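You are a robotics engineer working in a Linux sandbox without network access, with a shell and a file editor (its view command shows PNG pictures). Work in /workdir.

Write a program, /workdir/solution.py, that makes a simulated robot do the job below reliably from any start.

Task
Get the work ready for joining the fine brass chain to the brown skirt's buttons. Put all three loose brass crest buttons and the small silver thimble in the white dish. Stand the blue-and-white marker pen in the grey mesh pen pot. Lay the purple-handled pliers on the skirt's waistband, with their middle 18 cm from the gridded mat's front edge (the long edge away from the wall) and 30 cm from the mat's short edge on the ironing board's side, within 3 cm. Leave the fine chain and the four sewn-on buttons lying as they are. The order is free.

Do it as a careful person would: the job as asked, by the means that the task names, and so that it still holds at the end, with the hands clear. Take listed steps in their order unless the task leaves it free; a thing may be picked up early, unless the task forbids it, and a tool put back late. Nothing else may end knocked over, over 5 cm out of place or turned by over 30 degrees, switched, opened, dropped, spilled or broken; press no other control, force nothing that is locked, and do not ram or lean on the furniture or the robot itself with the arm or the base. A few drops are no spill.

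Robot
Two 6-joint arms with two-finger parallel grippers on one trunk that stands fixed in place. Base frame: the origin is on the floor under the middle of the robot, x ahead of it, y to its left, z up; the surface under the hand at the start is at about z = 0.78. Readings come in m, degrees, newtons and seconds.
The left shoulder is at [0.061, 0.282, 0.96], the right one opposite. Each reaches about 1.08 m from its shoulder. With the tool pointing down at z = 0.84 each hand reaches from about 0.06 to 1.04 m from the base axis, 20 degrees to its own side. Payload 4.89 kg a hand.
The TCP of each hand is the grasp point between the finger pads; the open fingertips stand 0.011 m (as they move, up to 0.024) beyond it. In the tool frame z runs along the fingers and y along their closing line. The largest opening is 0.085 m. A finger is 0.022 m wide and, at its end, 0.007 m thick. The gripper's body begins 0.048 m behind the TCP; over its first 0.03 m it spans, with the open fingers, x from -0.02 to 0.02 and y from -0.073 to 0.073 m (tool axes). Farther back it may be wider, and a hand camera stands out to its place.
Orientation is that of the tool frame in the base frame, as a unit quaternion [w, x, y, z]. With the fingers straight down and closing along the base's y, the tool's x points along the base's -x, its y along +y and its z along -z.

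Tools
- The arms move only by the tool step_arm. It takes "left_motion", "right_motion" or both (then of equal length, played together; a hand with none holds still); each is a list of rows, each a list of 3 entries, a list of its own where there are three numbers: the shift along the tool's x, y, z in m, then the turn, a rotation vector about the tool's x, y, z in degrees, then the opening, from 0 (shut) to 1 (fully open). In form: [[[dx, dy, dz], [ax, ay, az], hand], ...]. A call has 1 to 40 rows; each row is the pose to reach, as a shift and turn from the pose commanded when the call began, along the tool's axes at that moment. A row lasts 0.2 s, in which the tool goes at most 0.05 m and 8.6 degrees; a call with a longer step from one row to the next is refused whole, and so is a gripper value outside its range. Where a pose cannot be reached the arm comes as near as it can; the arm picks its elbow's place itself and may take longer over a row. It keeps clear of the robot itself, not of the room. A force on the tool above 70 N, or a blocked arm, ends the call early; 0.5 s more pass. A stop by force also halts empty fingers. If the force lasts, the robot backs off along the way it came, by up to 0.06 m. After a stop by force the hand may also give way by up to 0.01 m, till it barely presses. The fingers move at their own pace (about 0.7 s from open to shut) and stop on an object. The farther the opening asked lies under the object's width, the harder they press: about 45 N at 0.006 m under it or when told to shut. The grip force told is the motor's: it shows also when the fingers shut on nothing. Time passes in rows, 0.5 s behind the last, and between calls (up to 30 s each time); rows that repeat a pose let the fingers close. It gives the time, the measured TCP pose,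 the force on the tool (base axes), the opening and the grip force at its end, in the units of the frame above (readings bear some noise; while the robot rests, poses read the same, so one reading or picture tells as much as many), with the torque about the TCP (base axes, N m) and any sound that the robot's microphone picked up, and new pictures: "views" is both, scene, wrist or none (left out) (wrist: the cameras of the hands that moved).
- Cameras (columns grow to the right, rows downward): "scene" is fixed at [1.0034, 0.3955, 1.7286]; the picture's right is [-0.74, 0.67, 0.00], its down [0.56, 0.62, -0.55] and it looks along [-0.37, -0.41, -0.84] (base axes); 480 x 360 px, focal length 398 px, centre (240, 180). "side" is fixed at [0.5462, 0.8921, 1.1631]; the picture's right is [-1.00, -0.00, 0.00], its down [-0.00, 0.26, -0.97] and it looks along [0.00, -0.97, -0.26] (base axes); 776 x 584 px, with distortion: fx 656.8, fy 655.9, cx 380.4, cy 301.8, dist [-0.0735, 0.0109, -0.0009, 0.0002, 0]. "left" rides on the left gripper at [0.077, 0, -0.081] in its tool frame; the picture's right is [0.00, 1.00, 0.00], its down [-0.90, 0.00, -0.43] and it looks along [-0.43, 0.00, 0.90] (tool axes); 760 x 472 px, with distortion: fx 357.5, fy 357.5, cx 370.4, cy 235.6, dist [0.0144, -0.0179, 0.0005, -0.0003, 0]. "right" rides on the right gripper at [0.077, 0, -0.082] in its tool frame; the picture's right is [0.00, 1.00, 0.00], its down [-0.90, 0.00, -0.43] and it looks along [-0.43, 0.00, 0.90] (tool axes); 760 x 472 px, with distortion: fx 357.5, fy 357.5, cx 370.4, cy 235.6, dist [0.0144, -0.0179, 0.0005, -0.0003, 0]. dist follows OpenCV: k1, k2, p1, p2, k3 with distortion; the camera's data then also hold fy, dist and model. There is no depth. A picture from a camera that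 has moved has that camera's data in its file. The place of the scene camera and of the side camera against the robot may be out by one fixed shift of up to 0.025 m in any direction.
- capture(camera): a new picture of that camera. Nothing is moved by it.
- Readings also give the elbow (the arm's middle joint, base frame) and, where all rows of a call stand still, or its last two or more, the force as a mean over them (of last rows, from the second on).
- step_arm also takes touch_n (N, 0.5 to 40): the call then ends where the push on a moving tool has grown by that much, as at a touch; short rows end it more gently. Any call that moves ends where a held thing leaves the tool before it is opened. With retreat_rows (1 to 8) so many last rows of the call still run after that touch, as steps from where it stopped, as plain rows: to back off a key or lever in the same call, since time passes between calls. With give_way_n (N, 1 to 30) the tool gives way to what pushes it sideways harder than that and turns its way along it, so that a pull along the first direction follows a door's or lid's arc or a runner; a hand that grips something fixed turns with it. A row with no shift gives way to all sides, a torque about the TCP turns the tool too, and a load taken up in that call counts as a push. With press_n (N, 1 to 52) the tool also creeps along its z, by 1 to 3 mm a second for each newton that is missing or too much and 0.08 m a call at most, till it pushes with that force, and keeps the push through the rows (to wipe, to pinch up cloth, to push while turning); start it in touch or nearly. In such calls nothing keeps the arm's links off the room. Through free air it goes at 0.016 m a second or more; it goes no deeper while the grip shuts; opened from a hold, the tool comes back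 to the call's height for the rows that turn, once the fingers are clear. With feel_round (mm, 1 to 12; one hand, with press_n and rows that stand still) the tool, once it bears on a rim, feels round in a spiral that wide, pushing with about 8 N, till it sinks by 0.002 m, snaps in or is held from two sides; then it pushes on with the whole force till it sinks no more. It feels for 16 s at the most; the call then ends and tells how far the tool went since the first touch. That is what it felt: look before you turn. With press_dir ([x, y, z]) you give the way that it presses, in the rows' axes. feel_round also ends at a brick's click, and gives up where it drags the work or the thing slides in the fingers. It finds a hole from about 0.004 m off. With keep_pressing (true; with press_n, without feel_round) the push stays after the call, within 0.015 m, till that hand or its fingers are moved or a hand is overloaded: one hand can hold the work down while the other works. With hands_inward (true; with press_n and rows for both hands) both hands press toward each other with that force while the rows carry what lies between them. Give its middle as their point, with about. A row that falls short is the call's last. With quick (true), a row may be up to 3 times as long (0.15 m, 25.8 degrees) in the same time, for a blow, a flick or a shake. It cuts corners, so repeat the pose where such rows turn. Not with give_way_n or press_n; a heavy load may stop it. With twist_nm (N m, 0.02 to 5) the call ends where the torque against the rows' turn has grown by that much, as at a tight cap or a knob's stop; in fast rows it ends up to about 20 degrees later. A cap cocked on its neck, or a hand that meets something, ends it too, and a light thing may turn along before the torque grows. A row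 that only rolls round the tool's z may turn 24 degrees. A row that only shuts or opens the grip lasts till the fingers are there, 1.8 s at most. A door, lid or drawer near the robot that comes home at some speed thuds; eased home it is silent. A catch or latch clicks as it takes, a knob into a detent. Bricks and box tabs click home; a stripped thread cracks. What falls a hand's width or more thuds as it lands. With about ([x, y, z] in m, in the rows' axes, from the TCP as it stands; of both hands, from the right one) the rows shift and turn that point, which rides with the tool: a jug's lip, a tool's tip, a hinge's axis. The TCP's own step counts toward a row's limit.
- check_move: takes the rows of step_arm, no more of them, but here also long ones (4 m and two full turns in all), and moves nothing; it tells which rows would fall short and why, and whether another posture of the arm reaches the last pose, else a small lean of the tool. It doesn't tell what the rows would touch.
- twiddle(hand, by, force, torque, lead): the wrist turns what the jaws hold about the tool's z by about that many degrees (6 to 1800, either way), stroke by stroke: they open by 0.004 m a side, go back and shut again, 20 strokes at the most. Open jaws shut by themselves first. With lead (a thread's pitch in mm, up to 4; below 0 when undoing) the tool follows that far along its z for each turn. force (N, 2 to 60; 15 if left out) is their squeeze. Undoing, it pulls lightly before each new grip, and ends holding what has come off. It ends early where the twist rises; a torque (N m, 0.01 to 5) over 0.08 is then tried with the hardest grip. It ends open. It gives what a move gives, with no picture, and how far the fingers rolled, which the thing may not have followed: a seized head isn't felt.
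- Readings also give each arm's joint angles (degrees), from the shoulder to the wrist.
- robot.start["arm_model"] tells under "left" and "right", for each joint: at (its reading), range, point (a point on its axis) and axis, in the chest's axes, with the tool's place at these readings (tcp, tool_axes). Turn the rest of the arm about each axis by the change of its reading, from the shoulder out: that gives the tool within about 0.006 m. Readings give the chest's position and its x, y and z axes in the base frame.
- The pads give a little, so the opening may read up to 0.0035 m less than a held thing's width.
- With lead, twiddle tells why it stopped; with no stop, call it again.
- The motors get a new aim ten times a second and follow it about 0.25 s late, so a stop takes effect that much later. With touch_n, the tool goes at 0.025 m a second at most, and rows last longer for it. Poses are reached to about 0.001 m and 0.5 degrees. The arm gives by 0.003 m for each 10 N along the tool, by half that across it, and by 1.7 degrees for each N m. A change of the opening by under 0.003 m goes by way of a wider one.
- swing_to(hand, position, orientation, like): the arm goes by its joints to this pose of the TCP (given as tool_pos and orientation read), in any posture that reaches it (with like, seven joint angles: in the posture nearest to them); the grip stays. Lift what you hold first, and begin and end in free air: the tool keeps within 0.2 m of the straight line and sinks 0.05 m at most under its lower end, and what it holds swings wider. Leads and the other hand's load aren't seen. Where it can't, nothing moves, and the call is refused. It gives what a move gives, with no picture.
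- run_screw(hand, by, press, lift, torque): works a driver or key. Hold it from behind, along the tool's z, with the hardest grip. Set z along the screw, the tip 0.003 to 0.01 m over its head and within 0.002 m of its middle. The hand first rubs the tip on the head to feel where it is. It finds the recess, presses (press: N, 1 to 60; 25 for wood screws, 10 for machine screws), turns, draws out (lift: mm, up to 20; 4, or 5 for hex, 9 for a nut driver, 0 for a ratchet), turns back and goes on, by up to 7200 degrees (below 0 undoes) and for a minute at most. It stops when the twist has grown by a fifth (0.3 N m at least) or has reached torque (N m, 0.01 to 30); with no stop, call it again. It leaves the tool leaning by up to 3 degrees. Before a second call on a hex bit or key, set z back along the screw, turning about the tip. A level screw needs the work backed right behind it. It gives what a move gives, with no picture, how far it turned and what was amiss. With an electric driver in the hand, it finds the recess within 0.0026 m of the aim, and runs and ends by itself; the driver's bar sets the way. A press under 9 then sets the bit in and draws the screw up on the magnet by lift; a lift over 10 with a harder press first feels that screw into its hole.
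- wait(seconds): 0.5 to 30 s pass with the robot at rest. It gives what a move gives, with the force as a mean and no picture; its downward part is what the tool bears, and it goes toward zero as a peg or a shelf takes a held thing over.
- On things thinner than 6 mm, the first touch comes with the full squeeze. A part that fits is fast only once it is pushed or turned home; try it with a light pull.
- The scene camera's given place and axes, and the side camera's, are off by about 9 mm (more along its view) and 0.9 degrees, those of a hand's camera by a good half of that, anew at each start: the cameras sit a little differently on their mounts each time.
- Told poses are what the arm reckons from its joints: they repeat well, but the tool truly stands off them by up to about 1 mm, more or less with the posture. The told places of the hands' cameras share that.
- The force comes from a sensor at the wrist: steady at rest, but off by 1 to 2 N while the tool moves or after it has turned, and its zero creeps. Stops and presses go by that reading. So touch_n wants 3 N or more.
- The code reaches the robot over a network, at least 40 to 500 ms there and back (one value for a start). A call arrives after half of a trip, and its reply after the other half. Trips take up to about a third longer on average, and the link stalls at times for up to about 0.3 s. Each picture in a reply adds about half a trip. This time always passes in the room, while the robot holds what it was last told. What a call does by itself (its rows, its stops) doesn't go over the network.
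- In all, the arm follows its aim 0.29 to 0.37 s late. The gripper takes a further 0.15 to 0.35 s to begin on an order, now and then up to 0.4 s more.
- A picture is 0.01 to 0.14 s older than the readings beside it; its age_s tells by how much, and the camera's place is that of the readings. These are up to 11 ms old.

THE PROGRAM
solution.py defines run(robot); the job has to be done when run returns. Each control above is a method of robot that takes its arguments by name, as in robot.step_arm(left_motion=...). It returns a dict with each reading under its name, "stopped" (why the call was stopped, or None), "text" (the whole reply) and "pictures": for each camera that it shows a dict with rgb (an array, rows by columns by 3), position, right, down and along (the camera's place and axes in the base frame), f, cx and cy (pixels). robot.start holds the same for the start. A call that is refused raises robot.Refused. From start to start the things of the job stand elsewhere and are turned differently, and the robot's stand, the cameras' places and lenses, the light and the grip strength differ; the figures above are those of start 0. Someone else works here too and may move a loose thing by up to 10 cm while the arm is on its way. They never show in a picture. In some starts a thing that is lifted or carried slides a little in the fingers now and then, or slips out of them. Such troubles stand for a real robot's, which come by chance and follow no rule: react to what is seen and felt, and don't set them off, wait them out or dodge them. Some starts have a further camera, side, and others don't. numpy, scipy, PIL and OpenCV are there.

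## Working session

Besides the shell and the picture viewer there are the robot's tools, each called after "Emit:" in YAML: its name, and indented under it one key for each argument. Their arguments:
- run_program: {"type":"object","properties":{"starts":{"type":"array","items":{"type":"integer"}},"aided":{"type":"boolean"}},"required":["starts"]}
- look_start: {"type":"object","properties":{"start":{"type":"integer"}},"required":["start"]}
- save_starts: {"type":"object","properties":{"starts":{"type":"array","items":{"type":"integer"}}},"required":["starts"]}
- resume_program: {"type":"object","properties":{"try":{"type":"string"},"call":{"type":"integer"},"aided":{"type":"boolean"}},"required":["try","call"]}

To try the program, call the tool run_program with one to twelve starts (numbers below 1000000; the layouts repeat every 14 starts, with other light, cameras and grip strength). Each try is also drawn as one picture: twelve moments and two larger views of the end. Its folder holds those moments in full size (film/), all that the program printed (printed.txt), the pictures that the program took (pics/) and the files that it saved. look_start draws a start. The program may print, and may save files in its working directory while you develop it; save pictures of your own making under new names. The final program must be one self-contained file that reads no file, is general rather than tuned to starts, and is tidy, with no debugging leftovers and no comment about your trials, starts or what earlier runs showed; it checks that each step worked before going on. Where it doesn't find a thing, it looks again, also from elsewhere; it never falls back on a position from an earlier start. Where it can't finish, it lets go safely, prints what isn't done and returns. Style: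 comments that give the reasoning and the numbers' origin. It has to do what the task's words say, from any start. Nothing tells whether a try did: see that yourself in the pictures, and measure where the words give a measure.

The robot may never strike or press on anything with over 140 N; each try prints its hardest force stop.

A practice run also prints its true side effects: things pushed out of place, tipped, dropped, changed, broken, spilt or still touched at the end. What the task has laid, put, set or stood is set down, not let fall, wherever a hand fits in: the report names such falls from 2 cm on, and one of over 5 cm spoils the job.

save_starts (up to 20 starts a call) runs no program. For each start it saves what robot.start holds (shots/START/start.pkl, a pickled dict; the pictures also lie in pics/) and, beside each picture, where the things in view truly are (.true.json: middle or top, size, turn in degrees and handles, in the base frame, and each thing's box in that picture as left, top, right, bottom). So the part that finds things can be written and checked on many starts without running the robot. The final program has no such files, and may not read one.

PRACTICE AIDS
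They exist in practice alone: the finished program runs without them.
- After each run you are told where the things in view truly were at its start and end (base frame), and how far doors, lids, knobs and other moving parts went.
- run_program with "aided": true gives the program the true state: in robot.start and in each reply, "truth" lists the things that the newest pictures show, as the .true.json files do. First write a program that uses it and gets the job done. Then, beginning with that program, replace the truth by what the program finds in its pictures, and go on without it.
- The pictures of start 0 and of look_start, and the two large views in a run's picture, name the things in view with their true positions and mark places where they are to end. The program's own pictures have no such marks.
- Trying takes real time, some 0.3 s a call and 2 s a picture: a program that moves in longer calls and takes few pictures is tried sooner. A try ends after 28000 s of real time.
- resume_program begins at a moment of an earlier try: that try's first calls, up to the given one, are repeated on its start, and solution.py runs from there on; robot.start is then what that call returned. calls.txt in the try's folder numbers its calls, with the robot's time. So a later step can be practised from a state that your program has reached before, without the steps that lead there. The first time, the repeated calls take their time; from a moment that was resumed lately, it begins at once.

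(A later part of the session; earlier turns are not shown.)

```bash
cd /workdir; sed -n 780,1194p solution.py
```

```text
            return False
        return all(np.hypot(*(spot.xy - post[:2])) > post[2] for post in self.posts())

    def search_near(self, hand, name, xy):
        """Look from three sides at all places where a thing pushed or dropped at xy may be."""
        views = [hand.look_down(xy, 0.21, yaw, self.posts()) for yaw in (-70, 0, 70)]
        self.note(name, views, *window(xy, 0.15))

    def search_all(self, hand, *names):
        """Survey the hand's half; if a thing doesn't show for sure, look closer at likely spots."""
        views = hand.survey(self.posts())
        for name in names:
            self.note(name, views, *HALVES[hand.side])
            if self.seen[name]:
                continue
            # Shade weakens an outline, and the lamp's glare washes out a colour.
            doubtful = [spot for spot in find(views, name, *HALVES[hand.side], 0.65, glare=True)
                        if not self.belongs(name, spot)]
            for spot in doubtful[:6]:
                if not self.seen[name]:
                    view = hand.look_down(spot.xy, 0.16, 0, self.posts())
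                    self.note(name, [view], *window(spot.xy, 0.02))
        return views

    def confirm(self, name, view):
        """The dish or the pot as a view shows it; None if it has left and must be searched for."""
        self.seen[name] = find([view], name, *window(self.seen[name][0].xy, 0.04))[:1]
        return self.seen[name][0] if self.seen[name] else None

    def has_goal(self, hand, goal):
        """Whether the dish, the pot or the place on the mat is known, after a search if need be."""
        if goal == "mat":
            self.pliers_place = self.pliers_place or find_pliers_place(hand.survey(self.posts()))
            return self.pliers_place is not None
        if not self.seen[goal]:
            self.search_all(hand, goal)
        return bool(self.seen[goal])

    def survey(self):
        self.left.park([])
        views = self.search_all(self.right, "pot", "pliers", "marker")
        self.right.park([])
        views += self.search_all(self.left, "dish", "button", "thimble")
        self.pliers_place = find_pliers_place(views)
        self.left.grip(0.0)
        self.shut_width = self.left.width

    # ------------------------------------------------------------ taking things

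    def go_above(self, hand, spot, grips, opening, above):
        """Go above the best of the grips and give it; None if none has room and is in reach.

        grips come in the order of preference; 5 mm of room for the open hand is enough.
        """
        points, others = hand_points(opening), self.posts(but=spot)
        rooms = [min(clearance(grip, points, others), 0.005) for grip in grips]
        ranked = sorted(zip(rooms, grips), key=lambda pair: -round(pair[0], 3))
        grip = next((grip for room, grip in ranked if room > -0.001
                     and hand.reaches(*hand.route(raised(grip, above), others), grip)), None)
        hand.opening = opening
        return grip if grip and hand.travel(raised(grip, above), others) else None

    def pull_clear(self, hand, name, spot):
        """Shift a long thing that lies too near another, or too far out, for its proper grip.

        The hand pinches one of its ends and leans out from there. It goes sideways or away from
        the table's edge, and just far enough: the taller a neighbour, the more room it takes.
        Of equally good ways it takes the one toward its own shoulder.
        """
        frame, others = [heading(spot.yaw), heading(spot.yaw + 90)], self.posts(but=spot)
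        grips = [leaning_grip(spot.xy + end, yaw, lean)
                 for yaw in sorted((spot.yaw, wrap(spot.yaw + 180)), key=abs)
                 for end in np.array(ENDS[name]) @ frame for lean in (-GRIP_LEAN, GRIP_LEAN)]
        grip = self.go_above(hand, spot, grips, 0.036, 0.04)
        middles = np.array([(*post[:2], TABLE) for post in self.posts() if post not in others])
        if not grip or not hand.take(grip, 0.002, (0.0,), (0.002, 0.026), middles):
            return
        here, points = hand.pose, np.r_[hand_points(hand.width), hand.load.points]
        widened = [(x, y, radius + 0.02 + 0.7 * height, 1) for x, y, radius, height in others]
        inward = 1 if here.pos[1] < hand.mirror * SHOULDER_Y else -1
        places = [here._replace(pos=here.pos + [*(far * heading(inward * way)), 0])
                  for far in (0.04, 0.07, 0.10, 0.13) for way in (90, -90, 60, -60, 30, -30, 0)]
        places = [place for place in places
                  if all(clearance(blend(here, place, share), points, others) > 0
                         for share in np.linspace(0, 1, 13)[1:])]
        place = max(places, default=here,
                    key=lambda place: min(clearance(place, hand.load.points, widened), 0))
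        hand.move(place, 0.015)
        if not hand.set_down(raised(hand.pose, hand.load.pose.pos[2] - here.pos[2])):
            self.put_back(hand)

    def approach(self, hand, name, spot, grips, opening, above):
        """Go above the best grip and look; gives the grip and where the thing now is, or None."""
        grip = self.go_above(hand, spot, grips, opening, above)
        if not grip:
            if name in ENDS:
                self.pull_clear(hand, name, spot)
            self.search_near(hand, name, spot.xy)
            return None
        if name == "thimble" and self.thimble_tipped:
            return grip, spot                   # from this near, its outline is too skewed to go by
        view = hand.look()
        # It is expected just here, so a weaker likeness will do.
        found = find([view], name, *window(spot.xy, 0.016), 0.8, glare=name == "button")
        if name == "button":
            found = [button._replace(yaw=loop_direction(view, button.xy)) for button in found]
        self.seen[name] = found[:1] + [other for other in self.seen[name] if other is not spot]
        if not found:
            self.search_near(hand, name, spot.xy)
            return None
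        turned = abs(wrap(found[0].yaw - spot.yaw)) > 10 and name in FLAT
        if turned or np.linalg.norm(found[0].xy - spot.xy) > 0.007:
            return None                         # the grip was chosen for another place
        return grip, found[0]

    def take_button(self, hand, spot, failures):
        """By its loop: one look tells how to turn the hand, and the turned hand looks again."""
        def grip_at(xy, yaw):
            return pose_at(xy, tip_reach(0.03), yaw)

        def skew(yaw):
            return wrap_line(spot.yaw + turn - yaw)

        turn, back_off = BUTTON_TRIES[failures % len(BUTTON_TRIES)]
        for _ in range(2):
            yaws = sorted(range(-135, 136, 5), key=lambda yaw: (round(abs(skew(yaw))), abs(yaw)))
            ready = self.approach(hand, "button", spot, [grip_at(spot.xy, yaw) for yaw in yaws],
                                  0.03, 0.02)
            if not ready:
                return False
            grip, spot = ready
            if abs(skew(grip.yaw)) < 8:
                break
        yaw = grip.yaw + np.clip(skew(grip.yaw) / 2, -10, 10)       # between the two looks
        # Closing in stages keeps the pads slow. A held loop reads 0.8 to 3.5 mm. A wider hold has
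        # caught the 21 mm rim, which is accepted only in the low tries.
        widths = (self.shut_width + 0.0003, 0.004 if back_off > 0.002 else 0.024)
        return hand.take(grip_at(spot.xy, yaw), back_off, (0.014, 0.006, 0.0), widths,
                         np.array([[*spot.xy, TABLE + MAT_THICK]]))

    def take_thimble(self, hand, spot, failures):
        def grip_at(xy, yaw):
            return pose_at(xy, tip_reach(0.04), yaw)

        if self.thimble_tipped:                 # across it if there is room
            yaws = [wrap(spot.yaw + turn) for turn in (0, 180, 90, 270)]
            yaws = sorted(yaws[:2], key=abs) + yaws[2:]
        else:
            yaws = sorted(range(-90, 91, 15), key=lambda yaw: abs(yaw - wrap_line(45 * failures)))
        # The fingertips are to pass over the buttons in the dish. But once it has been handled it
        # may lie on its side, and then they must get under its middle.
        back_off = 0.003 if self.thimble_handled else 0.009
        ready = self.approach(hand, "thimble", spot, [grip_at(spot.xy, yaw) for yaw in yaws],
                              0.04, 0.035)
        if not ready:
            return False
        grip, spot = ready
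        self.thimble_handled = True
        taken = hand.take(grip_at(spot.xy, grip.yaw), back_off, (0.025, 0.010), (0.012, 0.025),
                          np.array([[*spot.xy, TABLE]]))
        if not taken:
            self.search_near(hand, "thimble", spot.xy)
        return taken

    def take_pliers(self, hand, spot, failures):
        """By the neck, where the guards are 25 mm wide and the weight is about in balance."""
        def grip_at(spot, yaw):
            return pose_at(spot.xy - PLIERS_NECK * heading(spot.yaw), tip_reach(opening), yaw)

        opening = 0.038 if failures % 2 else 0.045
        grips = [grip_at(spot, spot.yaw + turn) for turn in (0, -180, 180)]
        ready = self.approach(hand, "pliers", spot, grips, opening, 0.045)
        if not ready:
            return False
        grip, seen = ready
        outline = np.r_[handles(3), strip(0, 32, 0)] @ [heading(seen.yaw), heading(seen.yaw + 90)]
        # The fingertips reach up to 2.5 mm farther as they close.
        return hand.take(grip_at(seen, grip.yaw + wrap(seen.yaw - spot.yaw)), 0.0025, (0.018,),
                         (0.0205, 0.032), np.c_[seen.xy + outline, np.full(len(outline), TABLE)])

    def take_marker(self, hand, spot, failures):
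        """Near its cap if there is room, else near its other end; yaw points to the held end."""
        def grip_at(xy, yaw):
            return leaning_grip(xy + MARKER_HOLD * heading(yaw), yaw, GRIP_LEAN)

        grips = [grip_at(spot.xy, spot.yaw + turn) for turn in (0, -360, 360, -180, 180)
                 if abs(spot.yaw + turn) < 220]
        ready = self.approach(hand, "marker", spot, grips, 0.032 if failures % 2 else 0.04, 0.04)
        if not ready:
            return False
        grip, seen = ready
        yaw = grip.yaw + wrap(seen.yaw - spot.yaw)
        line = seen.xy + np.outer(np.linspace(-MARKER_HALF, MARKER_HALF, 15), heading(yaw))
        return hand.take(grip_at(seen.xy, yaw), 0.0028, (0.0,), (0.012, 0.026),
                         np.c_[line, np.full(len(line), TABLE)])

    # ------------------------------------------------------------ putting things

    def free_spot(self):
        """The direction of the roomiest spot on the dish's floor; of equal ones, an unused one."""
        def room(angle):
            return min([0.021] + [np.linalg.norm(DISH_SPOT * heading(angle) - button)
                                  for button in self.in_dish])

        return max((90, -90, 0, 180, 45, -45, 135, -135),
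                   key=lambda angle: (room(angle), angle not in self.used_spots))

    def put_in_dish(self, hand, name):
        """It is let go 2 mm over the floor, since a push on the slope would tip the light dish.
        Round the thimble the fingers stand along the dish's rim, where they have most room."""
        angle = self.free_spot()
        spot, underside = DISH_SPOT * heading(angle), hand.load.points[0]
        yaw = np.clip(hand.pose.yaw, -90, 90) if name == "button" else wrap_line(angle)
        dish = self.seen["dish"][0]
        for _ in range(2):
            above = pose_at(dish.xy + spot, CARRY, yaw, 0, underside)
            dish = hand.travel(above, self.posts()) and self.confirm("dish", hand.look())
            if not dish:
                return False
            if np.linalg.norm(dish.xy + spot - above.pos[:2]) < 0.008:
                break
        if not hand.set_down(pose_at(dish.xy + spot, DISH_FLOOR + 0.002, yaw, 0, underside),
                             0.012 if name == "button" else 0.05):
            return False
        self.used_spots.append(angle)
        if name == "button":
            hand.grip(0.03)                     # a loop that clings to a pad comes off down here
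            self.look_in_dish(hand)
        else:
            self.thimble_put = True
        return True

    def put_pliers(self, hand, _):
        """Lay them along the waistband, nose to its near end, which keeps the handles off the
        sewn buttons. They travel over the mat's bare front strip, never over the chain."""
        place = self.pliers_place
        ahead, along = heading(place.yaw), heading(place.yaw + 90)
        nose = hand.axes @ (hand.load.points[-1] * [1, 1, 0])
        yaw = place.yaw + (-90 if nose[:2] @ heading(hand.pose.yaw) > 0 else 90)
        # 6 mm of the 30 that are allowed go toward the band's middle, to have more of them on it.
        end = place.xy + (0.006 - PLIERS_MIDDLE + PLIERS_NECK) * along
        turning = end - 0.11 * ahead
        # More than 0.3 m to the left of there, that strip is at the end of the arm's reach.
        entry = turning + min((hand.pose.pos[:2] - turning) @ along, 0.3) * along
        grip = hand.load.pose.pos[2] - TABLE
        stops = [pose_at(end, grip + 0.022, yaw)]
        if np.linalg.norm(hand.pose.pos[:2] - end) > 0.08:
            stops[:0] = [pose_at(entry, grip + 0.016, hand.pose.yaw),
                         pose_at(turning, grip + 0.022, yaw)]
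        # The band lies 7 mm high; the fingertips stay just off it, so they can't ruck the cloth.
        return (all(hand.travel(stop, self.posts()) for stop in stops)
                and hand.set_down(pose_at(end, tip_reach(hand.width) + 0.008, yaw)))

    def put_marker(self, hand, _):
        foot = hand.load.points[0] + [0, 0, 0.009] @ tool_axes(*hand.load.pose[1:])
        for _ in range(3):
            xy = self.seen["pot"][0].xy
            # The hand that leans back must not crowd its own shoulder, so try yaws to the side.
            for yaw in (0, 30, -30, 60, -60, 90, -90, 120, -120):
                # The marker hangs under the camera, so the pot is looked at from beside it.
                watch = pose_at(xy + 0.04 * heading(yaw) + 0.07 * heading(yaw - 90), 0.22, yaw)
                hang = pose_at(xy, POT_RIM + 0.025, yaw, POT_LEAN, foot)
                if hand.reaches(*hand.route(watch, self.posts()), hang, raised(hang, -0.13)):
                    break
            else:
                return False
            pot = hand.travel(watch, self.posts()) and self.confirm("pot", hand.look())
            if not pot:
                return False
            if not hand.move(pose_at(pot.xy, POT_RIM + 0.025, yaw, POT_LEAN, foot), 0.025):
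                return False
            # Down by touch all the way: the foot must meet the pot's floor, not its rim.
            hand.move(pose_at(pot.xy, -0.008, yaw, POT_LEAN, foot), 0.005, touch=3)
            if (hand.pose.pos + hand.axes @ foot)[2] < TABLE + 0.03:
                self.pot_filled = True
                hand.release(0.08, gap=0.025)
                return True
            if hand.dropped or not hand.move(raised(hand.pose, 0.06), 0.02):
                break
        return False

    def put_back(self, hand):
        """Let go safely: a thing still in the hand is set down where it was taken."""
        if hand.load is not None and not hand.dropped:
            hand.travel(raised(hand.load.pose, 0.03), self.posts())
            hand.set_down(hand.load.pose)
        if hand.load is not None:               # what has slid may still hang by an edge
            hand.release(0.02, gap=0.02)

    # ------------------------------------------------------------ checking

    def look_in_dish(self, hand):
        """Count the buttons in the dish; gives the view, or None if the dish is gone."""
        for _ in range(2):
            if not self.has_goal(hand, "dish"):
                break
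            view = hand.look_down(self.seen["dish"][0].xy, 0.11, np.clip(hand.pose.yaw, -90, 90),
                                  self.posts())
            dish = self.confirm("dish", view)
            if dish:
                # The hand's shade dims their rings, but on white nothing else looks like brass.
                found = find([view], "button", *window(dish.xy, 0.045), 0.7, glare=True)
                self.in_dish = [spot.xy - dish.xy for spot in found if self.belongs("button", spot)]
                return view
        return None

    def buttons_done(self, hand):
        return self.look_in_dish(hand) is not None and len(self.in_dish) >= BUTTONS

    def thimble_done(self, hand):
        """However it lies, it is the only thing in the dish that is neither smooth nor brass."""
        view = self.look_in_dish(hand)
        if view is None:
            return False
        res, area = 0.001, window(self.seen["dish"][0].xy, 0.04)
        colour, seen = mosaic([view], *area, 0.010, res)
        x, y = grid(*window((0, 0), 0.04), res)
        bare = seen & (np.hypot(x, y) < 0.036)
        for button in self.in_dish:
            bare &= np.hypot(x - button[0], y - button[1]) > 0.0135
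        rough = np.hypot(*edge_field(view.plan(*area, 0.010, res)[0])) > 0.6
        metal = np.float32(bare & rough & (colour[..., 1] < 0.015))
        # It fills two thirds or more of a square of its own size; glints and shade, under half.
        return cv2.boxFilter(metal, -1, (19, 19)).max() > 0.57

    def pliers_done(self, hand):
        view = hand.look_down(self.pliers_place.xy, 0.18, 0, self.posts())
        found = find([view], "pliers", *window(self.pliers_place.xy, 0.1))
        return bool(found) and self.belongs("pliers", found[0])

    def marker_done(self, hand):
        """Seen from above there is blue in the pot's mouth, and no marker lying beside it."""
        for yaw in (0, 60):
            if not self.has_goal(hand, "pot"):
                break
            view = hand.look_down(self.seen["pot"][0].xy + 0.03 * heading(yaw), 0.27, yaw,
                                  self.posts())
            pot = self.confirm("pot", view)
            if pot:
                colour, seen = mosaic([view], *window(pot.xy, 0.05), POT_RIM, 0.001)
                blue = (paints(colour)["blue"] * seen > 0.6).sum()      # mm2; its end has 300
                # One that lies fits by about 0.9, one that leans in the pot by up to 0.65.
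                if blue > 60 and not find([view], "marker", *window(pot.xy, 0.12), 1.25):
                    return True
        return False

    # ------------------------------------------------------------ the steps

    def carry_out(self, hand, name, goal, take, put, done, tries):
        """Take and put things of one kind until a look shows the step done."""
        failures = searches = 0
        for _ in range(tries):
            if not self.has_goal(hand, goal):
                return False
            if not self.seen[name]:
                if done(hand):
                    return True
                if searches == 2:
                    return False
                searches += 1
                self.search_all(hand, name)
            elif take(hand, self.seen[name][0], failures):
                failures, self.seen[name] = 0, self.seen[name][1:]
                if not put(hand, name):
                    self.put_back(hand)
                    self.search_near(hand, name, hand.pose.pos[:2])
            else:
                failures += 1
                if failures % len(BUTTON_TRIES) == 0:       # give the other buttons their turn
                    self.seen[name] = self.seen[name][1:] + self.seen[name][:1]
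        return not self.seen[name] and done(hand)

    def run(self, undone):
        """The thimble follows the flat buttons and the marker follows the pliers, so that
        nothing tall is in a hand's way. Each step is checked once more after all the others."""
        steps = [(self.left, "button", "dish", self.take_button, self.put_in_dish,
                  self.buttons_done, 40),
                 (self.left, "thimble", "dish", self.take_thimble, self.put_in_dish,
                  self.thimble_done, 16),
                 (self.right, "pliers", "mat", self.take_pliers, self.put_pliers,
                  self.pliers_done, 16),
                 (self.right, "marker", "pot", self.take_marker, self.put_marker,
                  self.marker_done, 16)]
        self.survey()
        working = self.left
        for hand, name, *step in steps + steps[::-1]:
            if hand is not working:
                working.park(self.posts())
                working = hand
            undone.add(name)
            if self.carry_out(hand, name, *step):
                undone.discard(name)
        working.park(self.posts())


STEPS = {"button": "all three loose buttons in the dish", "thimble": "the thimble in the dish",
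         "pliers": "the pliers on the waistband", "marker": "the marker in the pen pot"}


def run(robot):
    job, undone = Job(robot), set(STEPS)
    try:
        job.run(undone)
    except robot.Refused as refusal:
        print("The robot refused to go on:", refusal)
        for hand in (job.left, job.right):
            try:
                job.put_back(hand)
                hand.park(job.posts())
            except robot.Refused:
                print(f"The {hand.side} hand could not be cleared.")
    for name in sorted(undone):
        print("Not done, or not seen to be done:", STEPS[name])
    if not undone:
        print("All done and checked.")
```

```bash
cd /workdir; cat > /tmp/sheet.py <<'E'
import cv2,numpy as np,glob
def sheet(rows,out):
    R=[]
    for d,ids in rows:
        r=[]
        for i in ids:
            f=glob.glob(f'runs/{d}/pics/{i:03d}_*.png')[0]
            im=cv2.resize(cv2.imread(f),(456,283),interpolation=cv2.INTER_AREA)
            cv2.putText(im,f'{d[9:]} #{i}',(4,18),0,0.6,(0,0,255),2)
            r.append(im)
        while len(r)<4: r.append(np.zeros_like(r[0]))
        R.append(np.hstack(r))
    cv2.imwrite(out,np.vstack(R))
sheet([('037_start2002',[202,219,222,230]),('037_start2521',[178,183,186,194]),('037_start3559',[176,190,193,200]),('038_start6673',[175,185,193,200])],'/tmp/s1.png')
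sheet([('037_start5116',[52,65,101,113]),('038_start7192',[49,53,66,69]),('038_start7711',[200,219,247,255]),('038_start8216',[200,211,224,232])],'/tmp/s2.png')
E
python3 /tmp/sheet.py
for x in "037_start2002 175 205" "037_start3559 150 178" "038_start6673 150 178" "038_start7711 172 230" "038_start8216 172 195"; do set -- $x; echo "== $1"; sed -n "$2,$3p" runs/$1/calls.txt | tr '\n' ';'; echo; done
```

```text
== 037_start2002
175 295.9 s step_arm;176 296.9 s step_arm;177 298.6 s step_arm;178 300.6 s step_arm;179 300.8 s check_move;180 300.9 s check_move;181 301.1 s check_move;182 302.7 s step_arm;183 305.7 s step_arm;184 308.0 s step_arm;185 311.2 s step_arm;186 311.4 s check_move;187 313.4 s step_arm;188 314.4 s step_arm;189 314.5 s capture;190 314.7 s check_move;191 318.4 s step_arm;192 318.5 s capture;193 318.8 s check_move;194 322.4 s step_arm;195 322.5 s capture;196 322.8 s check_move;197 325.4 s step_arm;198 327.3 s step_arm;199 327.5 s capture;200 328.6 s step_arm;201 331.1 s step_arm;202 332.1 s step_arm;203 333.7 s step_arm;204 335.7 s step_arm;205 335.9 s check_move;
== 037_start3559
150 243.1 s capture;151 244.3 s step_arm;152 246.7 s step_arm;153 247.6 s step_arm;154 249.8 s step_arm;155 251.3 s step_arm;156 251.5 s check_move;157 254.5 s step_arm;158 257.6 s step_arm;159 257.7 s check_move;160 259.5 s step_arm;161 262.6 s step_arm;162 262.7 s capture;163 262.9 s check_move;164 266.4 s step_arm;165 266.5 s capture;166 266.7 s check_move;167 270.2 s step_arm;168 270.3 s capture;169 270.6 s check_move;170 274.1 s step_arm;171 275.6 s step_arm;172 275.7 s capture;173 277.0 s step_arm;174 279.0 s step_arm;175 280.0 s step_arm;176 281.9 s step_arm;177 283.4 s step_arm;178 283.6 s check_move;
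== 038_start6673
150 284.7 s step_arm;151 287.3 s step_arm;152 288.5 s step_arm;153 290.2 s step_arm;154 292.0 s step_arm;155 293.2 s step_arm;156 293.4 s check_move;157 295.3 s step_arm;158 295.7 s capture;159 296.2 s check_move;160 298.2 s step_arm;161 301.6 s step_arm;162 301.9 s capture;163 302.3 s check_move;164 306.1 s step_arm;165 306.5 s capture;166 306.9 s check_move;167 310.7 s step_arm;168 311.0 s capture;169 311.5 s check_move;170 316.3 s step_arm;171 318.3 s step_arm;172 318.6 s capture;173 320.1 s step_arm;174 322.7 s step_arm;175 323.8 s step_arm;176 326.2 s step_arm;177 328.0 s step_arm;178 328.4 s check_move;
== 038_start7711
172 298.9 s capture;173 300.2 s step_arm;174 302.5 s step_arm;175 303.5 s step_arm;176 305.1 s step_arm;177 307.1 s step_arm;178 307.4 s check_move;179 307.5 s check_move;180 307.7 s check_move;181 311.4 s step_arm;182 314.5 s step_arm;183 317.7 s step_arm;184 317.9 s check_move;185 323.8 s step_arm;186 324.8 s step_arm;187 324.9 s capture;188 325.3 s check_move;189 328.9 s step_arm;190 329.1 s capture;191 329.4 s check_move;192 333.0 s step_arm;193 333.2 s capture;194 333.6 s check_move;195 335.7 s step_arm;196 337.5 s step_arm;197 337.7 s capture;198 339.0 s step_arm;199 341.3 s step_arm;200 342.3 s step_arm;201 343.9 s step_arm;202 345.9 s step_arm;203 346.1 s check_move;204 346.3 s check_move;205 346.5 s check_move;206 347.5 s step_arm;207 350.5 s step_arm;208 353.8 s step_arm;209 357.4 s step_arm;210 357.6 s check_move;211 361.2 s step_arm;212 362.2 s step_arm;213 362.4 s capture;214 362.6 s check_move;215 366.3 s step_arm;216 366.5 s capture;217 366.8 s check_move;218 370.4 s step_arm;219 370.6 s capture;220 371.1 s check_move;221 374.7 s step_arm;222 376.5 s step_arm;223 376.7 s capture;224 378.0 s step_arm;225 380.1 s step_arm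;226 381.1 s step_arm;227 382.8 s step_arm;228 384.8 s step_arm;229 385.0 s check_move;230 385.2 s check_move;
== 038_start8216
172 286.3 s step_arm;173 286.4 s capture;174 287.6 s step_arm;175 290.0 s step_arm;176 290.9 s step_arm;177 292.7 s step_arm;178 294.6 s step_arm;179 296.2 s step_arm;180 297.2 s step_arm;181 297.2 s check_move;182 298.9 s step_arm;183 299.0 s capture;184 300.1 s step_arm;185 302.4 s step_arm;186 303.3 s step_arm;187 304.7 s step_arm;188 306.7 s step_arm;189 306.7 s check_move;190 306.8 s check_move;191 306.9 s check_move;192 309.7 s step_arm;193 312.6 s step_arm;194 316.0 s step_arm;195 316.1 s capture;
```

View /tmp/s1.png

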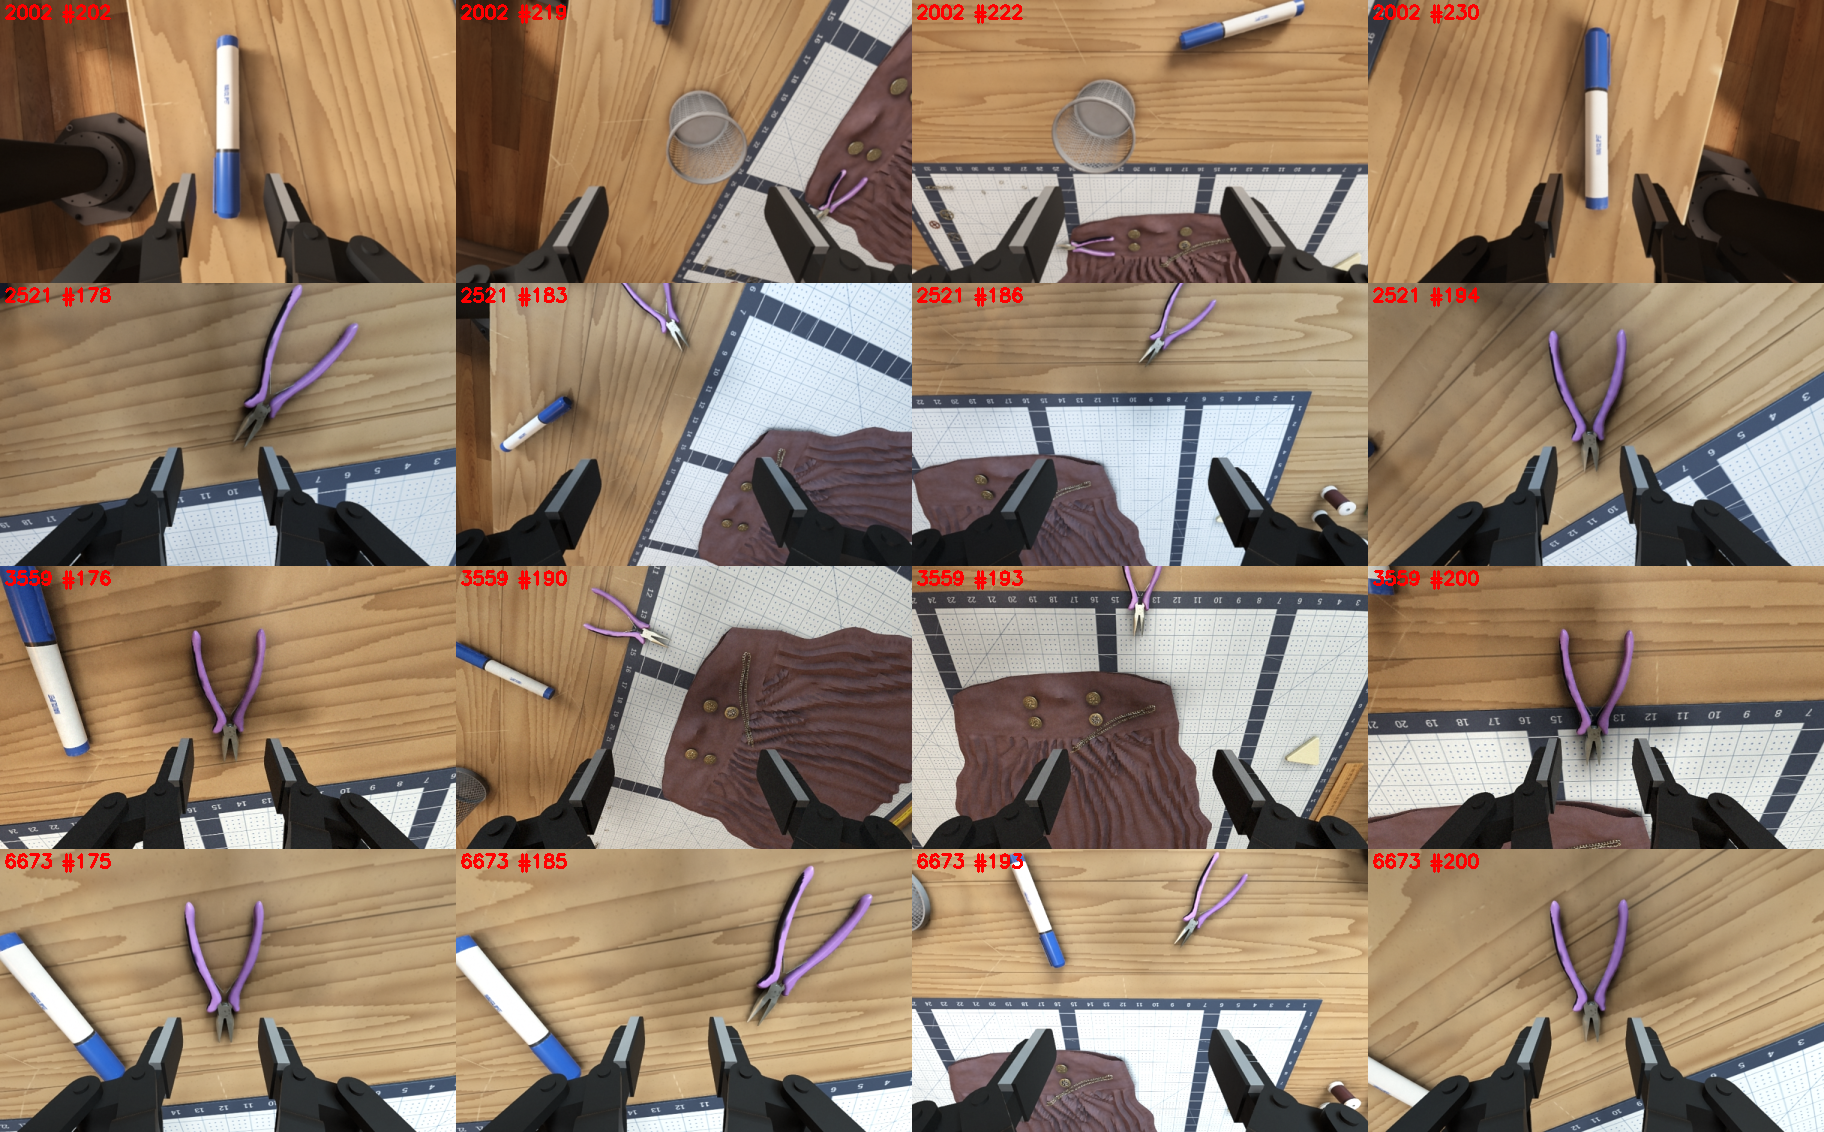

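View /tmp/s2.png

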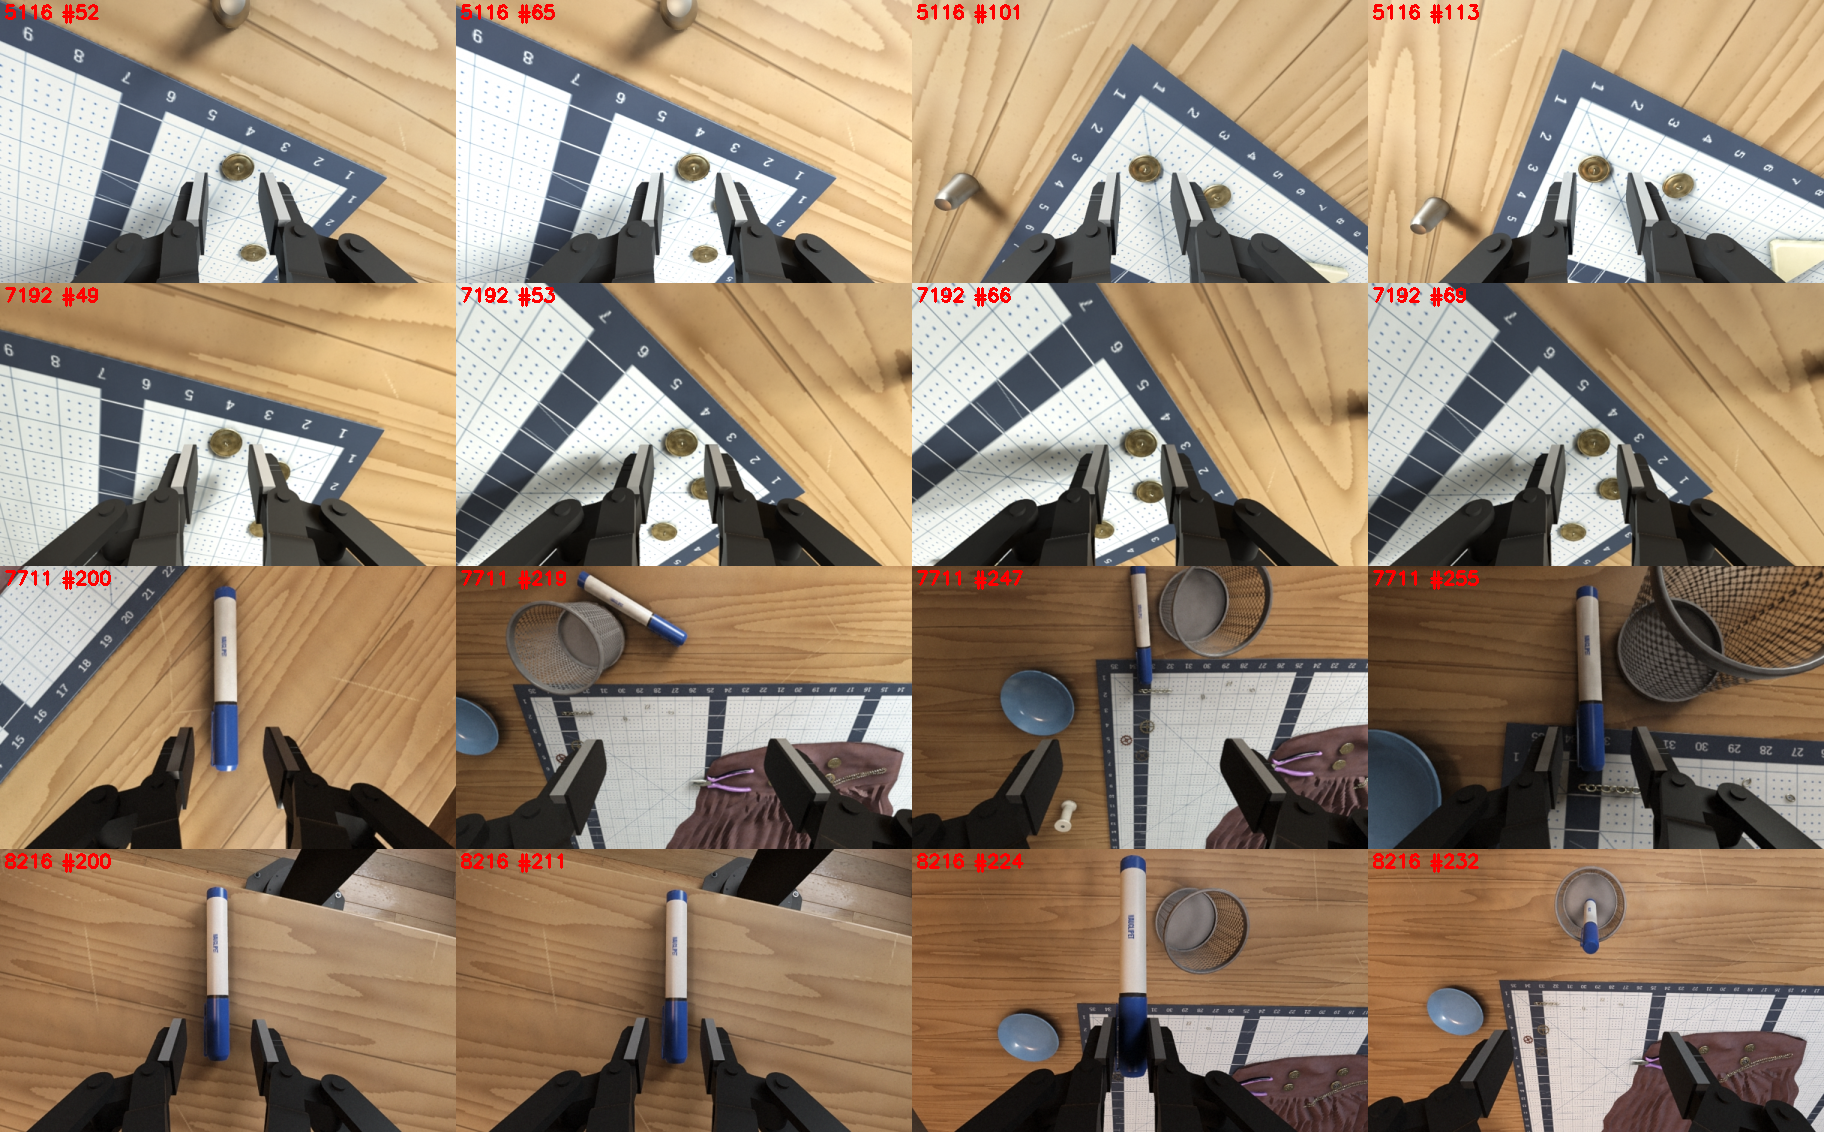

